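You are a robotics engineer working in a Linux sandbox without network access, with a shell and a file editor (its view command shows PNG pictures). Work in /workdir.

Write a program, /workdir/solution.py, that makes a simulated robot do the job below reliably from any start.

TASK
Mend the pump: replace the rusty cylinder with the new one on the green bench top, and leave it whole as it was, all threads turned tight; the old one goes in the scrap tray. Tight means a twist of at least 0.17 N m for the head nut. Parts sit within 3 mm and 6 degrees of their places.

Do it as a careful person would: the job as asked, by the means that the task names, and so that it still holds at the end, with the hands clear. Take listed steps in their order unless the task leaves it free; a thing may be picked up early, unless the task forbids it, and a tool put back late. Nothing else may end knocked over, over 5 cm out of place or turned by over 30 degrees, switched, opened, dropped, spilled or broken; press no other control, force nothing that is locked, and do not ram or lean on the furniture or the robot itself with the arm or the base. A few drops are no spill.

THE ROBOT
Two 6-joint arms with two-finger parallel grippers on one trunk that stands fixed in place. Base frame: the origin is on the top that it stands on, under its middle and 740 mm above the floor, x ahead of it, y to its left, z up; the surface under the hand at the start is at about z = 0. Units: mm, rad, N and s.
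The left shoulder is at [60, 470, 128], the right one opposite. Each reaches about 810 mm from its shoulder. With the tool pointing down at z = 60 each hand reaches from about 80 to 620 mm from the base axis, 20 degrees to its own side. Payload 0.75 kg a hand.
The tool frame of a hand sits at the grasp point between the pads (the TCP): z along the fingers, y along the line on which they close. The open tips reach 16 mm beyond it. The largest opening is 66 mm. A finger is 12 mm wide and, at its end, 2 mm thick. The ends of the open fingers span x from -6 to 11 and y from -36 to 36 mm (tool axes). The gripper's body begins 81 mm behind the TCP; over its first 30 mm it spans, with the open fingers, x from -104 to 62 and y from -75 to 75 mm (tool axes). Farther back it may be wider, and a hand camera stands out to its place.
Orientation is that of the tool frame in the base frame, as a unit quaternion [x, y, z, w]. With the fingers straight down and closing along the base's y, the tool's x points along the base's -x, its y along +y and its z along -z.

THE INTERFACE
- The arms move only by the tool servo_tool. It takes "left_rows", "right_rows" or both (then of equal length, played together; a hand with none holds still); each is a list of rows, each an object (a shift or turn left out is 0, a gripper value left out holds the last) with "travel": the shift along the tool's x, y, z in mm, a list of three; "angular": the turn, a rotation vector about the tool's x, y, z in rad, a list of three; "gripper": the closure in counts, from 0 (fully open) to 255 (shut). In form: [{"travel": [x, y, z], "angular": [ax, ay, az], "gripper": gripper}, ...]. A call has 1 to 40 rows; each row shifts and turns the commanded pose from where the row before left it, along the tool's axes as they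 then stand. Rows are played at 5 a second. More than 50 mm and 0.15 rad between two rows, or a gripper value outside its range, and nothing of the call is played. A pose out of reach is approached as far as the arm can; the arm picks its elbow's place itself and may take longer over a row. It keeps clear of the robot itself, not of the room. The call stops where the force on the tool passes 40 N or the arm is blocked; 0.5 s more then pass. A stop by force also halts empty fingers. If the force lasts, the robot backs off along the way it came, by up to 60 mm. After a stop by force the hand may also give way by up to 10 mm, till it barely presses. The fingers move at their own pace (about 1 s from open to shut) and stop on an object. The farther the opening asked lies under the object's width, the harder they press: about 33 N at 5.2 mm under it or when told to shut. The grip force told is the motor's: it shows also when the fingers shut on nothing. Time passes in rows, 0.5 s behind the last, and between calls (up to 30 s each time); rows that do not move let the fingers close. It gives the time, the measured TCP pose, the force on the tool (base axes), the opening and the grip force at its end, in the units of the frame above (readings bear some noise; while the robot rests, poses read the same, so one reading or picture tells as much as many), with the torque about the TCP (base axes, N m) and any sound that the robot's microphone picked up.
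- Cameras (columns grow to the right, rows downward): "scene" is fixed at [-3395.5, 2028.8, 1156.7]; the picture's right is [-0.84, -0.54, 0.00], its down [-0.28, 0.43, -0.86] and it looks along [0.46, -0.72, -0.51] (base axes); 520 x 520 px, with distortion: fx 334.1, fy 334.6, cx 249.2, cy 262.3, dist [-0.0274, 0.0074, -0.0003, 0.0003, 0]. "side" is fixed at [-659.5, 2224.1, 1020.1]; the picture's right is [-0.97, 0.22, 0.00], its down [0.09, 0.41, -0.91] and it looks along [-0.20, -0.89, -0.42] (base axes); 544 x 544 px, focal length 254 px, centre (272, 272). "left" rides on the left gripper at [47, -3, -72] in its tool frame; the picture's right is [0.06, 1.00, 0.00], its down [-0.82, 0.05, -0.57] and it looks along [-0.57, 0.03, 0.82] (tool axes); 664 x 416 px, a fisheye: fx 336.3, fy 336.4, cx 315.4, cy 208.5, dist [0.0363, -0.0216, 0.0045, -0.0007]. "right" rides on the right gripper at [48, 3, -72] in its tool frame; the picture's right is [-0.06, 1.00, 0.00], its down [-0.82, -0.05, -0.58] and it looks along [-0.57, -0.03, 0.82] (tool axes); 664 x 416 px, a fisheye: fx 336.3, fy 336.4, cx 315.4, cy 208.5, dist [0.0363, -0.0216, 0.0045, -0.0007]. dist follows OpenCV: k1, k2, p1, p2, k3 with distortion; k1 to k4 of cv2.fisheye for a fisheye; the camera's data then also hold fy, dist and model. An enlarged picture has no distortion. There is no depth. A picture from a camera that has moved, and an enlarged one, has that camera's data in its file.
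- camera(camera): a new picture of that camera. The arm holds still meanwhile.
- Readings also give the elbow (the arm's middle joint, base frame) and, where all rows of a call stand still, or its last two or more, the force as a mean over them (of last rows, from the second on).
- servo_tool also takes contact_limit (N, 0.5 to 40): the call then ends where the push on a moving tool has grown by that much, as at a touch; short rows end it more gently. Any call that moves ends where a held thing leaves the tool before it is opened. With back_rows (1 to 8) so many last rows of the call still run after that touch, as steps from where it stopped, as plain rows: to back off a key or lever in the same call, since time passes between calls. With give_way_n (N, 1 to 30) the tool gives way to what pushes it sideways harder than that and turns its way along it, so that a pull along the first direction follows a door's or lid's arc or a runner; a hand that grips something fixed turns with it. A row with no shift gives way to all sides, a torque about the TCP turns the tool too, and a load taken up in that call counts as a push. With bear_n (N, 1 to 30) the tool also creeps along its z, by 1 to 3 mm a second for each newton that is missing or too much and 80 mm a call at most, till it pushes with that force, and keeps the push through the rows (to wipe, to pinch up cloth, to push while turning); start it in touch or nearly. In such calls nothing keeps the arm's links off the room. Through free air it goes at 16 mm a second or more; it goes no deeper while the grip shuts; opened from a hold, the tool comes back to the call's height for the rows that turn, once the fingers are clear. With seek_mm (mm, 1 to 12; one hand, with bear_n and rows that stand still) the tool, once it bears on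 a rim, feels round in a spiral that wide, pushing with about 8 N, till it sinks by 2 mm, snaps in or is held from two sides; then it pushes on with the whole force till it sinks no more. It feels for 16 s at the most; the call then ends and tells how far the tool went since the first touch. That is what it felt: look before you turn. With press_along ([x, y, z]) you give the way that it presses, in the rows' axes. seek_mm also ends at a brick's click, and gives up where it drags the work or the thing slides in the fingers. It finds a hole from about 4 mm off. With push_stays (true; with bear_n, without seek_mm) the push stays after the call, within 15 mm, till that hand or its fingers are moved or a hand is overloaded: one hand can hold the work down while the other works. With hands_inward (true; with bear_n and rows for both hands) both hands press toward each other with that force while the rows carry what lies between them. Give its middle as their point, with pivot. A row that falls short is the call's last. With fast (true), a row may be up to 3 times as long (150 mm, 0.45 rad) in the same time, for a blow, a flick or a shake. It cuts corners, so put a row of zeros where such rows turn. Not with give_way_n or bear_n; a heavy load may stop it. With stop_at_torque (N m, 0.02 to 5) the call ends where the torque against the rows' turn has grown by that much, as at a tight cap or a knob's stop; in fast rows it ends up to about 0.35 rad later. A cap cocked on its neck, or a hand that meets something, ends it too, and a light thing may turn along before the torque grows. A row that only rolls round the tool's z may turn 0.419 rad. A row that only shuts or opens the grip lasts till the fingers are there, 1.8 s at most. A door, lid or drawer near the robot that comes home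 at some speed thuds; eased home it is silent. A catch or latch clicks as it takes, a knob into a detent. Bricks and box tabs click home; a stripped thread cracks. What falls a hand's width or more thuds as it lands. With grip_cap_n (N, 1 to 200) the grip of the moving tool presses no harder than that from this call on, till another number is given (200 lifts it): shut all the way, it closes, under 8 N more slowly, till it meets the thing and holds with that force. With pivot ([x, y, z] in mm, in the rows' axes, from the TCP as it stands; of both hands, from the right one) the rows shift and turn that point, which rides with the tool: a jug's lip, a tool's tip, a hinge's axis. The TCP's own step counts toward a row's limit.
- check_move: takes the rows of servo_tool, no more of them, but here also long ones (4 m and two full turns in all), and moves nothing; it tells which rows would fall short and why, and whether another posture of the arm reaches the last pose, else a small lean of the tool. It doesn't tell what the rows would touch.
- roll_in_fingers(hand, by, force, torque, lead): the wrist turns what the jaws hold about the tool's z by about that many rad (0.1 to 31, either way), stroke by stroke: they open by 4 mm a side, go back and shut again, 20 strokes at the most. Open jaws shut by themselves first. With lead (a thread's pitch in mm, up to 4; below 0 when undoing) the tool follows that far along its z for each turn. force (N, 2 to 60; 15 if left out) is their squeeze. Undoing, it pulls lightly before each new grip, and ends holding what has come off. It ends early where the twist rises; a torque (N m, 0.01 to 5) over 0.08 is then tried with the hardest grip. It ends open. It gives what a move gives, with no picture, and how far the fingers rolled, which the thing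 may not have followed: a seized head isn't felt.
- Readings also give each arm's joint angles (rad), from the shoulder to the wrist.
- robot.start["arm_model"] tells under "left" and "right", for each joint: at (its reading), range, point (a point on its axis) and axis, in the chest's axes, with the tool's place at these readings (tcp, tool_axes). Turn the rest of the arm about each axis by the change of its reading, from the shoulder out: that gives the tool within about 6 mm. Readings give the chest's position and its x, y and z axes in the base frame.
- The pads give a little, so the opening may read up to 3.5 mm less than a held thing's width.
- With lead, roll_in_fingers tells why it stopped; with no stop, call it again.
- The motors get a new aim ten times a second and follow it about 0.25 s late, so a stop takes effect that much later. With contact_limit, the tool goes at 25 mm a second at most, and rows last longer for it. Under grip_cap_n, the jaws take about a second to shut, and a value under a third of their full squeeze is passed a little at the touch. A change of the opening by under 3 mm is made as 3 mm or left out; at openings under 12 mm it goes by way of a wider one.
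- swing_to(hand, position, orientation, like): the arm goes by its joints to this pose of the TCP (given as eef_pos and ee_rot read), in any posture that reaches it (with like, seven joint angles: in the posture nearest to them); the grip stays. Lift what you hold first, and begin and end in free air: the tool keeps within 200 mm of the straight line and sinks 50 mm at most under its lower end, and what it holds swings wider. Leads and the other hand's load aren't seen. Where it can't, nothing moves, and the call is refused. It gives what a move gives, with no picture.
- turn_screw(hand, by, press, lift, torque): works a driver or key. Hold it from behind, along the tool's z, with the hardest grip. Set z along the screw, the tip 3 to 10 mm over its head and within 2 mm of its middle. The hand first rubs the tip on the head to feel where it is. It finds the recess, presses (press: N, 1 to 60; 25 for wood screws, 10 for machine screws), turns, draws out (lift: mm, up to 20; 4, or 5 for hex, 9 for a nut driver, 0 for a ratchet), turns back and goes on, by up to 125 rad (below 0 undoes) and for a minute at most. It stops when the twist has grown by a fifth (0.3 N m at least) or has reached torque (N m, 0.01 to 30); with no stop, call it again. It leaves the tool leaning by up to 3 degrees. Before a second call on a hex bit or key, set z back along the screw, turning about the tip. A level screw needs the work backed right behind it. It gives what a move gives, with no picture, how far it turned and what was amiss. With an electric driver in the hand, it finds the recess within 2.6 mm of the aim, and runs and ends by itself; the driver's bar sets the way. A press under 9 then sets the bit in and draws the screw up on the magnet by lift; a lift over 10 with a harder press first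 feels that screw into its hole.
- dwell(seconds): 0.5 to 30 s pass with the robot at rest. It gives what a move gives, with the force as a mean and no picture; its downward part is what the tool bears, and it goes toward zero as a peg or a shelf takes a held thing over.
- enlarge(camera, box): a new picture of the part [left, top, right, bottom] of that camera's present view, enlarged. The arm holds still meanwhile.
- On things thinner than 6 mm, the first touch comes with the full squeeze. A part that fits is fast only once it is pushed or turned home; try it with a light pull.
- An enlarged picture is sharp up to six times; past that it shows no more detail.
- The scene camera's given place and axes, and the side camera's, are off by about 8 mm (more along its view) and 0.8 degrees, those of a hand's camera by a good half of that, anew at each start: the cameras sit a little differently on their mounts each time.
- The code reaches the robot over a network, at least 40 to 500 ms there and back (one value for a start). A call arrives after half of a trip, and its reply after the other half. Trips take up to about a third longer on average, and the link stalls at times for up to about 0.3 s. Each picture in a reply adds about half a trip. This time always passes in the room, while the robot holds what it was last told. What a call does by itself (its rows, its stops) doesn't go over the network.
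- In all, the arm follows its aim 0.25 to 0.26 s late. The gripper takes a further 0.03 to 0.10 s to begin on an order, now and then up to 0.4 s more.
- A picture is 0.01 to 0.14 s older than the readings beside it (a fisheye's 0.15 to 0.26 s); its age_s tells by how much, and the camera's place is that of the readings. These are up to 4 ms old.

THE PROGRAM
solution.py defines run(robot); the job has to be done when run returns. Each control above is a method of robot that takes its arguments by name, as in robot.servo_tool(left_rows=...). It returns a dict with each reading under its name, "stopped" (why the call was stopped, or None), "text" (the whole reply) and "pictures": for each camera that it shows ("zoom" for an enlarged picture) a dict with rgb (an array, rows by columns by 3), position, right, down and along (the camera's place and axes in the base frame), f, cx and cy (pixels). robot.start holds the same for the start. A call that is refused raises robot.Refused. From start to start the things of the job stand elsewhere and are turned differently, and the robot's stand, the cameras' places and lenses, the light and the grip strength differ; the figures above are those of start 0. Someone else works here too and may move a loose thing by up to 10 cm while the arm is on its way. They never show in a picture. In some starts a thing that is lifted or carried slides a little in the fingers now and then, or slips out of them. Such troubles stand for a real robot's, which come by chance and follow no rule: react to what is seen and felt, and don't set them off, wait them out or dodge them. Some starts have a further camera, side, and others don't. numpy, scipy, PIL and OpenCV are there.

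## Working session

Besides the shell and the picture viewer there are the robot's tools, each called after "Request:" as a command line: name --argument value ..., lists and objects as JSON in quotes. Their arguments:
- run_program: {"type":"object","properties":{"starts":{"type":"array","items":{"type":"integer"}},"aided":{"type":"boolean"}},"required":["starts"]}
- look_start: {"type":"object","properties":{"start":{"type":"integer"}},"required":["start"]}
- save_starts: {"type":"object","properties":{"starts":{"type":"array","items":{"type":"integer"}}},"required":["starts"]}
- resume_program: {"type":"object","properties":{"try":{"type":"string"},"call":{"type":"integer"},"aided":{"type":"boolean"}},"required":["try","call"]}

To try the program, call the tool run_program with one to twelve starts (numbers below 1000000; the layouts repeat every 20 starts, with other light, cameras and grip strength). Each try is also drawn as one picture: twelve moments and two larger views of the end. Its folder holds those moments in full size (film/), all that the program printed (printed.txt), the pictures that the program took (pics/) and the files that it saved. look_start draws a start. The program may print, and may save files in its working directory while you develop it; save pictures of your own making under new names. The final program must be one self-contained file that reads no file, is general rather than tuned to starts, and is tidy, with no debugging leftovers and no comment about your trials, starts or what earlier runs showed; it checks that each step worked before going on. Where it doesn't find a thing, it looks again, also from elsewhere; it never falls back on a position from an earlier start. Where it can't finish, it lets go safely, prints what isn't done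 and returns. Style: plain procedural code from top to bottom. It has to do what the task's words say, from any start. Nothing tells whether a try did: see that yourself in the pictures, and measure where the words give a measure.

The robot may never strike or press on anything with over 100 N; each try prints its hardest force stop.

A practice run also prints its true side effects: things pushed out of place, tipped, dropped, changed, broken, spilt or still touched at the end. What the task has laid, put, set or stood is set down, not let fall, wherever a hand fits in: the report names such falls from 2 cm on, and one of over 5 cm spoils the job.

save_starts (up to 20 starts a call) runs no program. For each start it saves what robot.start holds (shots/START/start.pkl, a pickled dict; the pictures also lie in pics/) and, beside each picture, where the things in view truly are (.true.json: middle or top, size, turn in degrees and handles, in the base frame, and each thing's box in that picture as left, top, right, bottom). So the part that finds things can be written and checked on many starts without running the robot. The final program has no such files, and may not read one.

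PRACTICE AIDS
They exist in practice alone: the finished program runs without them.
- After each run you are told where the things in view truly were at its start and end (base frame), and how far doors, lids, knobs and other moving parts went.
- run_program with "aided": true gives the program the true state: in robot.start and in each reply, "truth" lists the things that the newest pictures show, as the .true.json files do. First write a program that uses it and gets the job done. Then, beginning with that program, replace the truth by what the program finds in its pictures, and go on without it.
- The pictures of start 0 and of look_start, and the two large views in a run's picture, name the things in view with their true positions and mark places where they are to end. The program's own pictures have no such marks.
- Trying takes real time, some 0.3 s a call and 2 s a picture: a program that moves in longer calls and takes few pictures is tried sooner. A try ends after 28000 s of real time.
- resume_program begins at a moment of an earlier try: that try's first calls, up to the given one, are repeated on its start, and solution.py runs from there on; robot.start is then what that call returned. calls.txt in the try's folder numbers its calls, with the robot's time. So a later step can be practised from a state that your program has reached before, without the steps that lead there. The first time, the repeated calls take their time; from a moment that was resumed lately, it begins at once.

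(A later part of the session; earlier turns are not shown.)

Request:
run_program --starts '[1]' --aided true

```text
start 1: the program ran to its end; ended at 425 s after 188 calls; force stops 0; side effects: none; picture: runs/012_start1/film.png
truly, at the start (base frame, mm): cylinder middle [179.0, -219.0, 25.0], turned 48.0 degrees; valve plate middle [125.0, 125.0, 154.0], turned -90.0 degrees; head gasket middle [125.0, 125.0, 160.0], turned -90.0 degrees; head cover middle [125.0, 125.0, 176.0], turned -90.0 degrees; head cover middle [125.0, -65.0, 175.0], turned -90.0 degrees; head nut middle [164.0, 125.0, 194.0], turned -90.0 degrees; rusty cylinder middle [125.0, 125.0, 125.0], turned -90.0 degrees; pump scrap top [213.0, 317.0, 4.0], turned -95.0 degrees; leaflet middle [339.0, -265.0, 133.0], turned -90.0 degrees; scrap tray middle [213.0, 317.0, 13.0], turned -95.0 degrees
truly, at the end (base frame, mm): cylinder middle [179.0, -219.0, 25.0], turned 48.0 degrees; valve plate middle [360.0, 294.0, 4.0], turned 121.0 degrees; head gasket middle [286.0, 25.0, 2.0], turned -33.0 degrees; head cover middle [286.0, 25.0, 18.0], turned -33.0 degrees; cylinder middle [125.0, -65.0, 125.0], turned -90.0 degrees; valve plate middle [125.0, -65.0, 154.0], turned -90.0 degrees; head gasket middle [125.0, -65.0, 160.0], turned -90.0 degrees; head cover middle [125.0, -65.0, 175.0], turned -90.0 degrees; copper pipe middle [126.0, -66.0, 189.0], turned -180.0 degrees; head nut middle [283.0, 130.0, 10.0], turned 178.0 degrees; head nut middle [300.0, 206.0, 10.0], turned 133.0 degrees; head nut middle [164.0, -65.0, 194.0], turned -90.0 degrees; rusty cylinder middle [207.0, 313.0, 29.0], turned -147.0 degrees; pump scrap top [213.0, 317.0, 4.0], turned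 -95.0 degrees; leaflet middle [339.0, -265.0, 133.0], turned -90.0 degrees; scrap tray middle [213.0, 317.0, 13.0], turned -95.0 degrees
[ 0.4  0.2 -0.9] [ 0.1  0.  -0. ] F [ 2.8 -2.7  1.7] slack [ 0  0  4  1 -6  1] open 57.7
[141 p35]    press [ 0.4 -0.7  0.1] [-0.2 -0.  -0.4] F [0.4 0.3 1.7] slack [  0   7   7  -1 -11   8] open 57.7
[145 p36]    spot left 0.89 158 lid [-0.3 -0.6 -0.5] [-0.   0.2 -0.1] at [160.1  -6.4  -0.4]
[145 p36]    truth head gasket [161  -5   2] -33/0; head cover [161  -5  18] -33/0
[151 p38] close in ('plate', 1) [ 0.3  0.3 -1.2] [ 0.1 -0.1 -0. ]
[152 p38] grab ('plate', 1) 55.5 [-0.   0.1  0.3] [0.1 0.  0. ]
[155 p39]    grip left 0.92 99 plate [-0.3  0.1 -0. ] [-0.1 -0.1  0. ] at [ -0.2  96.4 204.8] 0.6
[155 p39]    truth valve plate [  0  97 209] -90/0; outlet valve [  0  96 216] -90/0
[157 p40]    grip left 0.96 105 plate [-0.1  0.   0.1] [-0.1  0.   0. ] at [232.6 263.6  35. ] 0.9
[159 p40]    press [ 0.7 -0.3 -0.8] [-0.  -0.1  0.1] F [-1.2  1.3  1.3] slack [ 0  2  3  1 -2 -3] open 55.5
[160 p40]    press [ 0.9 -0.3 -0.5] [-0.1 -0.3  0.2] F [-1.8  1.5  9.9] slack [ 0 11  3  2 -8 -5] open 55.5
[164 p41]    spot left 0.97 107 plate [-0.4 -0.3  0.4] [-0.1  0.1 -0.1] at [235.6 264.4  -0.1]
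[164 p41]    truth valve plate [235 264   4] 121/0; outlet valve [235 264  11] 121/0
[173 p43] close in ('cylinder', 1) [0.4 0.3 0.1] [ 0.1 -0.1  0. ]
[174 p43] grab ('cylinder', 1) 54.8 [ 0.7  0.1 -0. ] [ 0.  -0.   0.1]
[177 p44]    grip left 0.58 56 cylinder [-0.6  0.   0.3] [-0.1  0.  -0. ] at [  0.3  96.4 204.8] 0.4
[177 p44]    truth cylinder [  54 -249   25] 48/0; rusty cylinder [  0  96 229] -90/0
[179 p45]    grip left 0.58 56 cylinder [0.  0.1 0. ] [-0.2  0.1  0. ] at [ 81.9 282.2  39.8] 0.8
[181 p45]    press [ 0.2 -1.3  0.5] [-0.1 -0.1 -0. ] F [-1.  -0.7 10.5] slack [-3  5  6 -1 -9 -2] open 54.8
[185 p46]    spot left 0.58 56 cylinder [ 0.4 -0.5  0.3] [-0. -0.  0.] at [ 83.1 283.2   4.8]
[185 p46]    truth rusty cylinder [ 82 283  29] -147/0
[185 p46] CHECKPOINT bare
[185 p46]   option right 0.6 35 30
[188 p47]    spot right 0.46 26 cylinder [0. 0. 0.] [0. 0. 0.] at [  53.9 -249.6    2.1]
Traceback (most recent call last):
  File "solution.py", line 1336, in run
    main(Spy(robot))
    ~~~~^^^^^^^^^^^^
  File "solution.py", line 1237, in main
    fit_cylinder(arms, scene, bench, side)
    ~~~~~~~~~~~~^^^^^^^^^^^^^^^^^^^^^^^^^^
  File "solution.py", line 1161, in fit_cylinder
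    fetch(arm, scene, "new", lean)
    ~~~~~^^^^^^^^^^^^^^^^^^^^^^^^^
  File "solution.py", line 1117, in fetch
    raise Trouble(f"{name} is not gripped")
<run_path>.Trouble: new is not gripped
```

```bash
cd /workdir && ls && wc -l src/*.py dev/*.py && cat build.sh && cat src/a_geom.py src/b_shapes.py
```

```text
__pycache__
build.sh
dev
last.sh
mont.py
pics
runs
shots
solution.py
src
start0
tools_list.py
v
    80 src/a_geom.py
   124 src/b_shapes.py
   183 src/c_vision.py
   203 src/d_arm.py
   142 src/e_look.py
   155 src/f_survey.py
   151 src/g_handle.py
   193 src/h_steps.py
    98 src/y_dev.py
    61 dev/common.py
   114 dev/cur.py
    32 dev/e1.py
    42 dev/e2.py
    48 dev/e3.py
    28 dev/e4.py
    23 dev/e5.py
    46 dev/e6.py
    53 dev/e7.py
    11 dev/e8.py
   107 dev/edge0.py
     1 dev/empty.py
     7 dev/f1.py
     9 dev/f2.py
    30 dev/f3.py
     7 dev/g1.py
    15 dev/g2.py
    12 dev/g3.py
    28 dev/g4.py
    11 dev/g5.py
    31 dev/g6.py
    25 dev/k1.py
    18 dev/k2.py
    25 dev/m1.py
    29 dev/m2.py
    32 dev/meas.py
     8 dev/p1.py
    21 dev/t1.py
    19 dev/util.py
    53 dev/view.py
    48 dev/vis0.py
  2323 total
#!/bin/bash
# usage: build.sh experiment.py
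cd /workdir
cat src/[a-h]_*.py "$1" src/y_dev.py > solution.py && python3 -m py_compile solution.py
"""Replace the rusty cylinder of a twin-head compressor pump with the new one.

All places are in the pump's frame: the origin is on the bench under its middle, x runs along a head's studs, y from
head to head and z up. Units are mm, rad and N. The arms' readings are only rough, so the true pose of a hand comes
from fitting the edges of the pump's known shape to the pictures of that hand's camera.
"""
import cv2
import numpy as np
from scipy.optimize import least_squares
from scipy.spatial import ConvexHull
from scipy.spatial.transform import Rotation

inv = np.linalg.inv
norm = np.linalg.norm


class Trouble(Exception):
    """A step could not be finished."""


# ---------------------------------------------------------------- poses

def pose_of(place=(0, 0, 0), turn=(0, 0, 0)):
    pose = np.eye(4)
    pose[:3, :3] = cv2.Rodrigues(np.array(turn, float))[0]
    pose[:3, 3] = place
    return pose


def nudge(step):
    return pose_of(step[:3], step[3:])


def shifted(pose, x=0, y=0, z=0):
    return pose_of((x, y, z)) @ pose


def stepped(pose, step):
    """The pose shifted and turned about its own origin, in the outer axes."""
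    new = pose_of(turn=step[3:]) @ pose
    new[:3, 3] = pose[:3, 3] + step[:3]
    return new


def gap(start, end):
    """The step that takes one pose to the other."""
    turn = Rotation.from_matrix(end[:3, :3] @ start[:3, :3].T).as_rotvec()
    return np.r_[end[:3, 3] - start[:3, 3], turn]


def carry(pose, points):
    return points @ pose[:3, :3].T + pose[:3, 3]


def yaw_of(pose):
    return np.arctan2(-pose[0, 1], pose[1, 1])


def tilt_of(pose):
    return np.arccos(np.clip(pose[2, 2], -1, 1))


def upright(place, yaw=0):
    return pose_of(place, (0, 0, yaw))


def hand_at(place, yaw=0, lean=0):
    """A tool that points down, with its camera looking towards yaw; a lean raises the camera's view."""
    return upright(place, yaw) @ pose_of(turn=(0, np.pi - lean, 0))


def grid(*axes):
    """All steps made of the given values of x, y, z and the three turns."""
    return np.stack(np.meshgrid(*axes, indexing="ij"), -1).reshape(-1, 6).astype(float)


def span(half, step):
    return np.arange(-half, half + step / 2, step)


# ---------------------------------------------------------------- shapes
# A thing has edges (points with tangents), rods (round bars, seen by their outline) and convex solids that hide.

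HEAD_Y, STUD_X, STUD_TOP, PISTON_TOP = 95, 39, 194, 133
CYLINDER_Z, PLATE_Z, LID_Z, NUT_Z, PORT_TOP, PIPE_Z = 100, 150, 158, 184, 189, 226
NUT_H, THREAD, PITCH, LEG = 20, 6.3, 1.0, 50
TIP = 16


def line(start, end, count):
    start, end = np.array(start, float), np.array(end, float)
    points = np.linspace(start, end, count + 2)[1:-1]
    return np.c_[points, np.tile((end - start) / norm(end - start), (count, 1))]


def ring(x, y, z, radius, count):
    angle = np.arange(count) * 2 * np.pi / count
    cos, sin = np.cos(angle), np.sin(angle)
    return np.c_[x + radius * cos, y + radius * sin, z + 0 * cos, -sin, cos, 0 * cos]


def oblong(x, y, z, spacing):
    corners = [(-x, -y, z), (x, -y, z), (x, y, z), (-x, y, z)]
    return [line(a, b, int(norm(np.subtract(a, b)) / spacing)) for a, b in zip(corners, corners[1:] + corners[:1])]


def hull(points):
    return np.unique(ConvexHull(points).equations.round(5), axis=0)


def block(xs, ys, zs):
    return hull([(x, y, z) for x in xs for y in ys for z in zs])


def post(x, y, radius, zs):
    return hull(np.vstack([ring(x, y, z, radius, 16)[:, :3] for z in zs]))


def thing(edges=(), solids=(), rods=(), pose=np.eye(4), **facts):
    """Facts of a loose part: the width and the height at which it is pinched, and the radius that it covers."""
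    edges = np.vstack([np.zeros((0, 6)), *edges])
    return {"edges": edges, "solids": list(solids), "rods": list(rods), "pose": pose, "fixed": False, **facts}


def pump_body():
    edges = oblong(65.1, 170.1, 8, 6) + [ring(x, y, 8.5, 3.5, 8) for x in (-55, 55) for y in (-158, 158)]
    motor = np.vstack([ring(0, 52, y, 45, 16)[:, [0, 2, 1]] for y in (-160, 160)])
    solids = [block((-65, 65), (-170, 170), (0, 8)), hull(motor), block((-50, -40), (-40, 40), (30, 72))]
    rods = []
    for y in (-HEAD_Y, HEAD_Y):
        edges += [ring(0, y, PISTON_TOP, 19.5, 28), ring(0, y, 128.2, 22, 28), ring(0, y, 133.3, 3.55, 12)]
        solids += [block((-48, 48), (y - 34, y + 34), (8, CYLINDER_Z)), post(0, y, 20, (116, 132))]
        for x in (-STUD_X, STUD_X):
            edges.append(ring(x, y, STUD_TOP + 0.2, 2, 16))
            solids.append(post(x, y, 2.9, (CYLINDER_Z, STUD_TOP - 0.5)))
            rods.append(((x, y, CYLINDER_Z + 3), (x, y, STUD_TOP), 2.95, 18))
    return thing(edges, solids, rods)


def cylinder_shape(pose):
    edges = [ring(0, 0, 50, 27.55, 48), ring(0, 0, 50, 23, 48)]
    return thing(edges, [post(0, 0, 27.5, (0, 50))], [], pose, kind="cylinder", width=54.8, pinch=30, radius=28)


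def plate_shape(pose):
    """The valve plate with the valve in its pocket."""
    edges = oblong(50, 27.95, 8, 4) + [ring(x, 0, z, 3.95, 16) for x, z in ((-STUD_X, 8), (STUD_X, 8), (0, 18.2))]
    solids = [block((-50, 50), (-28, 28), (0, 8)), post(0, 0, 8.5, (8, 17))]
    return thing(edges, solids, [], pose, kind="plate", width=55.5, pinch=3, radius=58)


def lid_shape(pose):
    """The gasket with the cover on it; the gasket is the wider, so a grip on it lifts both."""
    edges = [ring(0, 0, 31.2, 9.6, 24), *oblong(51.15, 29.2, 0, 6)]
    for side in (-1, 1):
        edges += [line((side * 50, -28, 26), (side * 50, 28, 26), 16), ring(side * STUD_X, 0, 26, 4, 16)]
        for a, b in ((-50, -22.6), (-12.6, 12.6), (22.6, 50)):
            edges.append(line((a, side * 27.95, 26), (b, side * 27.95, 26), 7))
        for x in (12.55, 15.65, 19.55, 22.65):
            edges.append(line((side * x, -28, 26), (side * x, 28, 26), 8))
    solids = [block((-50, 50), (-28, 28), (0, 26)), block((-51.2, 51.2), (-29.2, 29.2), (-0.5, 4)),
              post(0, 0, 9.5, (26, 31))]
    return thing(edges, solids, [], pose, kind="lid", width=57.9, pinch=0, radius=59)


def nut_shape(pose):
    edges = [ring(0, 0, NUT_H + 0.2, 11.8, 36), ring(0, 0, NUT_H + 0.2, 3.1, 20)]
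    solids = [post(0, 0, 12.3, (10, NUT_H)), post(0, 0, 7.5, (0, 10))]
    return thing(edges, solids, [], pose, kind="nut", width=22.6, pinch=4.5, radius=13)


def pipe_shape(pose):
    """The origin is in the middle of the bar, which runs along x; the legs point down."""
    bend = 15
    rods = [((bend - HEAD_Y, 0, 0), (HEAD_Y - bend, 0, 0), 5, 36)]
    edges, solids = [], [hull(np.vstack([ring(0, 0, x, 5.1, 16)[:, [2, 0, 1]] for x in (-88, 88)]))]
    for side in (-1, 1):
        arc = [(side * (HEAD_Y - bend + bend * np.sin(a)), 0, bend * (np.cos(a) - 1)) for a in np.arange(5) * np.pi / 8]
        rods += [(start, end, 5, 2) for start, end in zip(arc, arc[1:])]
        rods.append((arc[-1], (side * HEAD_Y, 0, -LEG), 5, 12))
        edges.append(ring(side * HEAD_Y, 0, -LEG, 5, 12))
        solids.append(post(side * HEAD_Y, 0, 5.1, (-LEG - 0.5, -8)))
    return thing(edges, solids, rods, pose, kind="pipe", width=8.7, pinch=-10, radius=105)


def tray_shape(pose):
    return thing([], [block((-60, 60), (-50, 50), (0, 25))], [], pose, kind="tray", radius=78)


def finger_shape(opening, pose):
    edges, solids = [], []
    for side in (-1, 1):
        flip = np.array([1, side, 1])
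        out = np.array([0, opening / 2, 0])
        for a, b, count in (((7, -0.1, TIP), (0.5, -0.1, TIP), 8), ((-1.17, -0.1, TIP), (-23.1, 6.07, -45), 30),
                            ((8.65, 2, TIP), (16, 17.53, -20), 16)):
            edges.append(line((a + out) * flip, (b + out) * flip, count))
        blade = [(9.7, -0.8, 17), (-2.2, -0.8, 17), (9.7, 3, 17), (-2.2, 3, 17),
                 (22.5, 5.4, -45), (-24.5, 5.4, -45), (22.5, 30, -45), (-24.5, 30, -45)]
        solids.append(hull((blade + out) * flip))
        solids.append(block((-25, 33), (side * (opening / 2 + 4.5), side * (opening / 2 + 45)), (-80, -42)))
    return thing(edges, solids, pose=pose)
```

```bash
cd /workdir && cat src/c_vision.py src/d_arm.py
```

```text
# ---------------------------------------------------------------- seeing

def project(picture, points):
    """Pixels of points that are given in the camera's axes."""
    x, y, z = np.moveaxis(points, -1, 0)
    if picture.get("model") == "fisheye":
        radius = np.hypot(x, y) + 1e-9
        angle = np.arctan2(radius, z)
        scale = angle * np.polyval([*picture["dist"][::-1], 1], np.minimum(angle, 1.6) ** 2) / radius
    else:
        scale = 1 / np.maximum(z, 1e-3)
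    return np.stack([picture["cx"] + picture["f"] * scale * x,
                     picture["cy"] + picture.get("fy", picture["f"]) * scale * y], -1)


def in_view(picture, pixels):
    height, width = picture["rgb"].shape[:2]
    return (pixels > 3).all(-1) & (pixels[..., 0] < width - 4) & (pixels[..., 1] < height - 4)


def sample(image, pixels):
    flat = np.clip(pixels, -9, 9999).astype(np.float32).reshape(len(pixels), -1, 2)
    values = cv2.remap(image, flat[..., 0], flat[..., 1], cv2.INTER_CUBIC, borderMode=cv2.BORDER_REPLICATE)
    return values.reshape(*pixels.shape[:-1], -1)


def hidden(points, eye, things):
    """Which points have a solid between them and the eye."""
    covered = np.zeros(len(points), bool)
    for other in things:
        back = inv(other["pose"])
        local = carry(back, points)
        towards = carry(back, eye) - local
        for planes in other["solids"]:
            room = -0.3 - planes[:, 3] - local @ planes[:, :3].T
            rate = towards @ planes[:, :3].T
            rate[np.abs(rate) < 1e-9] = 1e-9
            reach = room / rate
            covered |= np.where(rate < 0, reach, 0).max(1) < np.where(rate > 0, reach, 1).min(1).clip(max=1)
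    return covered


def outline(shape, eye):
    """A thing's edges and the outlines of its rods, as points and tangents in the outer frame."""
    parts = [shape["edges"]]
    eye = carry(inv(shape["pose"]), eye)
    for start, end, radius, count in shape["rods"]:
        axis = line(start, end, count)
        across = np.cross(axis[0, 3:], eye - start)
        towards = np.cross(across, axis[0, 3:])
        near = min(radius / norm(across), 1)
        for side in (-1, 1):
            offset = radius * (near * towards + side * np.sqrt(1 - near ** 2) * across) / norm(across)
            parts.append(axis + np.r_[offset, 0, 0, 0])
    edges = np.vstack(parts)
    return np.c_[carry(shape["pose"], edges[:, :3]), edges[:, 3:] @ shape["pose"][:3, :3].T]


def visible_edges(picture, shapes, screens):
    eye = picture["eye"][:3, 3]
    edges = np.vstack([outline(shape, eye) for shape in shapes])
    edges = edges[in_view(picture, project(picture, carry(inv(picture["eye"]), edges[:, :3])))]
    return edges[~hidden(edges[:, :3], eye, screens)]


def edge_pixels(picture, points, tangents):
    pixels = project(picture, points)
    along = project(picture, points + 0.1 * tangents) - pixels
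    return pixels, along / (norm(along, axis=-1, keepdims=True) + 1e-9)


def nearest_edges(picture, pixels, along, reach):
    """How far across each expected edge the picture has one, and whether it has."""
    if "smooth" not in picture:
        picture["smooth"] = cv2.GaussianBlur(picture["rgb"].astype(np.float32), (0, 0), 0.6)
    across = along @ [[0, 1], [-1, 0]]
    steps = span(reach + 1.5, 0.5)
    probes = pixels[:, None] + steps[:, None] * across[:, None]
    profile = sum(sample(picture["smooth"], probes + k * along[:, None]) for k in (-1.5, 0, 1.5)) / 3
    slope = norm(profile[:, 2:] - profile[:, :-2], axis=2) / np.sqrt(3)
    before, peak, after, steps = slope[:, :-2], slope[:, 1:-1], slope[:, 2:], steps[2:-2]
    merit = np.sqrt(peak) * np.exp(-0.5 * (steps / (0.6 * reach)) ** 2)
    merit *= (peak >= before) & (peak > after) & (peak > 3.5)
    best = np.arange(len(pixels)), merit.argmax(1)
    fine = 0.25 * (before - after)[best] / np.minimum((before - 2 * peak + after)[best], -1e-6)
    return across, steps[best[1]] + fine, merit[best] > 0


def fit(picture, shapes, screens, pivot, doubt, start=np.zeros(6), reaches=(5, 4, 3, 2, 2)):
    """Move shapes as one until their edges lie on the picture's.

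    The step is taken in the pivot's axes, and doubt is how large each of its six parts is expected to be. Gives the
    motion, the share and number of edge points that then agree, and the step's covariance.
    """
    step = np.array(start, float)
    motion = pivot @ nudge(step) @ inv(pivot)
    moved = [{**shape, "pose": motion @ shape["pose"]} for shape in shapes]
    others = [other for other in screens if not any(other is shape for shape in shapes)]
    edges = visible_edges(picture, moved, others + (moved if screens else []))
    weights = np.diag(1 / np.square(doubt))
    if len(edges) < 12:
        return {"motion": motion, "share": 0.0, "count": 0, "spread": inv(weights)}
    back = inv(motion @ pivot)
    points, tangents = carry(back, edges[:, :3]), edges[:, 3:] @ back[:3, :3].T
    to_camera = inv(picture["eye"]) @ pivot
    for reach in reaches:
        view = to_camera @ nudge(step)
        pixels, along = edge_pixels(picture, carry(view, points), tangents @ view[:3, :3].T)
        across, miss, found = nearest_edges(picture, pixels, along, reach)
        found &= in_view(picture, pixels)
        slopes = np.stack([((project(picture, carry(to_camera @ nudge(step + d), points)) - pixels) * across).sum(1)
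                           for d in np.eye(6) * 1e-4], 1) / 1e-4
        change = np.zeros(6)
        for _ in range(4):
            trust = found / (1 + ((miss - slopes @ change) / (reach / 4)) ** 2) / 0.8 ** 2
            spread = inv(slopes.T * trust @ slopes + weights)
            change = spread @ (slopes.T * trust @ miss - weights @ (step - start))
        step += change
        agree = found & (np.abs(miss - slopes @ change) < 0.8)
    return {"motion": pivot @ nudge(step) @ inv(pivot), "share": agree.mean(), "count": agree.sum(), "spread": spread}


def edge_directions(picture, blur):
    """For each pixel the doubled angle of its edge, as a vector that is the longer the clearer the edge."""
    if ("directions", blur) not in picture:
        image = cv2.GaussianBlur(picture["rgb"].astype(np.float32), (0, 0), 0.8)
        right, down = cv2.Sobel(image, -1, 1, 0) / 8, cv2.Sobel(image, -1, 0, 1) / 8
        doubled = np.dstack([(down ** 2 - right ** 2).mean(2), (-2 * right * down).mean(2)])
        doubled /= norm(doubled, axis=2, keepdims=True) + 25
        picture["directions", blur] = cv2.GaussianBlur(doubled, (0, 0), blur) * picture["open"][..., None]
    return picture["directions", blur]


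def likely_steps(picture, edges, pivot, steps, count, blur=1.5):
    """Of many steps in the pivot's axes, the few distinct ones that lay the edges best on the picture's."""
    back = inv(pivot)
    points, tangents = carry(back, edges[:, :3]), edges[:, 3:] @ back[:3, :3].T
    to_camera = inv(picture["eye"]) @ pivot
    directions = edge_directions(picture, blur)
    scores, marks = [], []
    for part in np.array_split(steps, 1 + len(steps) * len(edges) // 300000):
        turns = (to_camera[:3, :3] @ Rotation.from_rotvec(part[:, 3:]).as_matrix()).transpose(0, 2, 1)
        pixels, along = edge_pixels(picture, points @ turns + carry(to_camera, part[:, :3])[:, None], tangents @ turns)
        seen = in_view(picture, pixels)
        column, row = np.moveaxis(np.rint(pixels * seen[..., None]).astype(int), -1, 0)
        x, y = np.moveaxis(along, -1, 0)
        found = directions[row, column]
        scores.append((seen * (found[..., 0] * (x * x - y * y) + found[..., 1] * 2 * x * y)).sum(1))
        marks.append(pixels[:, ::max(1, len(edges) // 5)])
    scores, marks, best = np.concatenate(scores), np.concatenate(marks), []
    for _ in range(count):
        index = scores.argmax()
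        best.append(steps[index])
        scores[norm(marks - marks[index], axis=2).max(1) < 4 * blur] = -np.inf
    return best


def search(picture, shapes, screens, pivot, doubt, steps, count=3, blur=1.5):
    """The best fit that starts from one of the most likely steps."""
    edges = visible_edges(picture, shapes, screens)
    starts = likely_steps(picture, edges, pivot, steps, count, blur) if len(edges) else steps[:1]
    return max((fit(picture, shapes, screens, pivot, doubt, start) for start in starts), key=lambda f: f["count"])


def open_pixels(picture, opening, mount):
    """Which pixels the fingers leave free."""
    height, width = picture["rgb"].shape[:2]
    column, row = np.meshgrid(np.arange(0, width, 4) + 1.5, np.arange(0, height, 4) + 1.5)
    rays = pixel_rays(picture, np.c_[column.ravel(), row.ravel()])
    covered = hidden(rays * 200, np.zeros(3), [finger_shape(opening, inv(mount))]).reshape(column.shape)
    return cv2.resize((~covered).astype(np.uint8), (width, height), interpolation=cv2.INTER_NEAREST)


def pixel_rays(picture, pixels):
    flat = (pixels - [picture["cx"], picture["cy"]]) / [picture["f"], picture.get("fy", picture["f"])]
    radius = norm(flat, axis=-1, keepdims=True) + 1e-9
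    angle = np.arctan(radius)
    if picture.get("model") == "fisheye":
        for _ in range(8):
            angle = radius / np.polyval([*picture["dist"][::-1], 1], angle ** 2)
    return np.concatenate([np.sin(angle) * flat / radius, np.cos(angle)], -1)


# ---------------------------------------------------------------- the arms

JOINTS = [0, 1, 3, 4, 5, 6]
FRICTION = np.array([3, 17, 8, 3, 4.5, 4.5]) * 1e-3
CALIBRATION_DOUBT = np.array([300, 300, 2, 0.003, 0.003, 0.5, 1e-4, 0.04, 0.04, 0.05, 0.05, 0.05, 0.012, 0.012])


def new_arm(robot, name):
    """What is known of an arm: its chain, readings, aim, friction and calibration."""
    model, picture = robot.start["arm_model"][name], robot.start["pictures"][name]
    axes = np.array(model["axis"])[JOINTS]
    tool = pose_of(model["tcp"], Rotation.from_matrix(np.transpose(model["tool_axes"])).as_rotvec())
    chest = pose_of(robot.start["chest position"])
    view = Rotation.from_matrix(np.transpose([picture["right"], picture["down"], picture["along"]]))
    hand = pose_of(robot.start[name + "_eef_pos"], Rotation.from_quat(robot.start[name + "_ee_rot"]).as_rotvec())
    arm = {"robot": robot, "name": name, "side": 1 if name == "left" else -1, "tool": chest @ tool,
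           "axes": axes / norm(axes, axis=1, keepdims=True), "points": carry(chest, np.array(model["point"])[JOINTS]),
           "zero": np.array(model["at"])[JOINTS], "range": np.array(model["range"])[JOINTS],
           "mount": inv(hand) @ pose_of(picture["position"], view.as_rotvec()),
           "calibration": np.zeros(len(CALIBRATION_DOUBT)), "sightings": [], "local": None, "load": None,
           "friction": FRICTION.copy(), "aim doubt": np.full(6, 0.004)}
    note_readings(arm, robot.start)
    arm["aim"] = arm["joints"]
    return arm


def note_readings(arm, reply):
    name = arm["name"]
    arm["joints"] = np.array(reply[name + "_joint angles"])[JOINTS]
    arm["opening"], arm["squeeze"] = reply[name + "_grip_width"], reply[name + "_finger_force"]
    arm["force"], arm["reply"] = np.array(reply[name + "_ft_force"]), reply


def chain(arm, joints):
    """The tool's pose in the base frame, and each joint's axis and a point on it."""
    pose, axes, points = np.eye(4), np.empty((6, 3)), np.empty((6, 3))
    for k, (axis, point, angle) in enumerate(zip(arm["axes"], arm["points"], joints - arm["zero"])):
        axes[k], points[k] = pose[:3, :3] @ axis, carry(pose, point)
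        turn = pose_of(turn=axis * angle)
        turn[:3, 3] = point - turn[:3, :3] @ point
        pose = pose @ turn
    return pose @ arm["tool"], axes, points


def jacobian(pose, axes, points):
    return np.vstack([np.cross(axes, pose[:3, 3] - points).T, axes.T])


def solve_chain(arm, pose, joints):
    for _ in range(40):
        links = chain(arm, joints)
        miss = gap(links[0], pose)
        if norm(miss[:3]) < 0.01 and norm(miss[3:]) < 1e-4:
            return joints
        change = np.linalg.solve(jacobian(*links), miss)
        joints = joints + change / max(1, np.abs(change).max() / 0.3)
    return None


def joint_errors(arm, joints, calibration):
    """By how much the joints truly differ from their readings: an offset each, and sag at shoulder and elbow."""
    points = chain(arm, joints)[2][:, :2]
    levers = np.array([norm(points[4] - points[1]) / 400 - 1, norm(points[4] - points[2]) / 290 - 1])
    return calibration[6:12] + np.r_[0, calibration[12:] * levers, 0, 0, 0]


def true_joints(arm, joints):
    errors = joint_errors(arm, joints, arm["calibration"])
    if arm["local"]:
        seen_at, rest = arm["local"]
        errors = errors + rest * np.exp(-np.sum((joints - seen_at)[:5] ** 2) / 0.4 ** 2)
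    return joints + errors


def tool_pose(arm):
    return nudge(arm["calibration"][:6]) @ chain(arm, true_joints(arm, arm["joints"]))[0]


def joints_for(arm, pose, near):
    """The readings at which the tool truly has this pose, or None if it is out of reach."""
    true = solve_chain(arm, inv(nudge(arm["calibration"][:6])) @ pose, true_joints(arm, near))
    if true is None:
        return None
    joints = true
    for _ in range(3):
        joints = joints + true - true_joints(arm, joints)
    inside = (joints > arm["range"][:, 0] + 0.03) & (joints < arm["range"][:, 1] - 0.03)
    return joints if inside.all() else None


def calibrate(arm, pose):
    """Take in that the tool has been seen at this pose."""
    arm["sightings"].append((arm["joints"], pose))
    if len(arm["sightings"]) > 24:
        joints = np.array([joints for joints, _ in arm["sightings"]])
        nearest = (norm(joints[:, None] - joints, axis=2) + np.tri(len(joints)) * 9).min(1)
        del arm["sightings"][nearest.argmin()]
    scale = np.array([1, 1, 1, 300, 300, 300]) / 0.7
    for _ in range(3):
        calibration = arm["calibration"]
        base = nudge(calibration[:6])
        rows, misses = [np.diag(1 / CALIBRATION_DOUBT)], [-calibration / CALIBRATION_DOUBT]
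        for joints, seen in arm["sightings"]:
            errors = joint_errors(arm, joints, calibration)
            tool, axes, points = chain(arm, joints + errors)
            tool = base @ tool
            by_joint = jacobian(tool, axes @ base[:3, :3].T, carry(base, points))
            by_turn = jacobian(tool, np.eye(3), base[:3, 3])
            levers = joint_errors(arm, joints, np.r_[np.zeros(12), 1, 1])[1:3]
            miss = gap(tool, seen) * scale
            trust = (1 + (norm(miss) / 4) ** 2) ** -0.5 if len(arm["sightings"]) > 6 else 1
            rows.append(np.c_[np.eye(6, 3), by_turn, by_joint, by_joint[:, 1:3] * levers] * scale[:, None] * trust)
            misses.append(miss * trust)
        arm["calibration"] = calibration + np.linalg.lstsq(np.vstack(rows), np.concatenate(misses))[0]
    expected = arm["joints"] + joint_errors(arm, arm["joints"], arm["calibration"])
    true = solve_chain(arm, inv(nudge(arm["calibration"][:6])) @ pose, expected)
    arm["local"] = None if true is None else (arm["joints"], true - expected)


def play(arm, aims, gripper=None, **options):
    """Send the arm through these joint aims; gives whether it was not stopped."""
    rows, poses = [], [chain(arm, aim)[0] for aim in [arm["aim"], *aims]]
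    for start, end in zip(poses, poses[1:]):
        step = gap(start, end)
        parts = int(max(norm(step[:3]) / 49, norm(step[3:]) / 0.148)) + 1
        for part in range(parts):
            back = stepped(start, step * part / parts)[:3, :3].T
            rows.append({"travel": list(back @ step[:3] / parts), "angular": list(back @ step[3:] / parts)})
    if gripper is not None:
        rows[0]["gripper"] = gripper
    arm["aim"] = aims[-1]
    for first in range(0, len(rows), 40):
        reply = arm["robot"].servo_tool(**{arm["name"] + "_rows": rows[first:first + 40]}, **options)
        note_readings(arm, reply)
        if reply["stopped"] or "out of reach" in reply["text"]:
            forget_aim(arm)
            return False
    return True


def forget_aim(arm):
    arm["aim"], arm["aim doubt"] = arm["joints"], 2 * FRICTION


def joint_path(arm, poses, pace, start=None):
    """Joint readings along straight lines through the poses, or None if a part of them is out of reach."""
    path = [arm["joints"] if start is None else start]
    here = nudge(arm["calibration"][:6]) @ chain(arm, true_joints(arm, path[0]))[0]
    for pose in poses:
        step = gap(here, pose)
        count = int(max(norm(step[:3]) / pace, norm(step[3:]) / min(0.13, pace / 150))) + 1
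        for part in range(1, count + 1):
            path.append(joints_for(arm, stepped(here, step * part / count), path[-1]))
            if path[-1] is None:
                return None
        here = pose
    return path


def follow(arm, path, free=True, gripper=None):
    """Run along a joint path, leading each joint by its friction, and let the joints rest at its end."""
    at, way, aims = path[0], np.zeros(6), []
    for joints in path[1:]:
        moving = np.abs(joints - at) > 0.0006
        way = np.where(moving, np.sign(joints - at), way)
        if not aims:
            aims.append(at + way * arm["friction"])
        at = np.where(moving, joints, at)
        aims.append(at + way * arm["friction"])
    if not play(arm, [*aims, aims[-1], at], gripper):
        return False
    if free:
        learn_friction(arm, way, arm["joints"] - at, np.abs(at - path[0]))
    return True


def learn_friction(arm, way, overshoot, distance):
    """Share a free move's error between the aim, which is not read back, and the joints' friction."""
    stuck = (np.abs(overshoot + way * distance) < 0.0012) & (distance < 0.004)
    way = way * ~stuck
    doubt = arm["aim doubt"] ** 2 + (0.01 * norm(distance[:3])) ** 2 + 0.0008 ** 2
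    gain = np.abs(way) * doubt / (doubt + (0.001 + 0.1 * FRICTION) ** 2)
    arm["aim"] = arm["aim"] + gain * overshoot
    arm["aim doubt"] = np.sqrt(doubt * (1 - gain))
    arm["friction"] = np.clip(arm["friction"] - 0.3 * (1 - gain) * way * overshoot, FRICTION / 3, FRICTION * 2)


def move(arm, *poses, pace=30, free=True, gripper=None):
    path = joint_path(arm, poses, pace)
    if path is None:
        raise Trouble(f"the {arm['name']} hand cannot reach {poses[-1][:3, 3].round()}")
    return follow(arm, path, free, gripper)


def counts(opening):
    return float(np.clip(255 * (1 - opening / 66), 0, 255))


def set_fingers(arm, opening, **options):
    rows = [{"gripper": counts(opening)}, {}]
    note_readings(arm, arm["robot"].servo_tool(**{arm["name"] + "_rows": rows}, **options))
```

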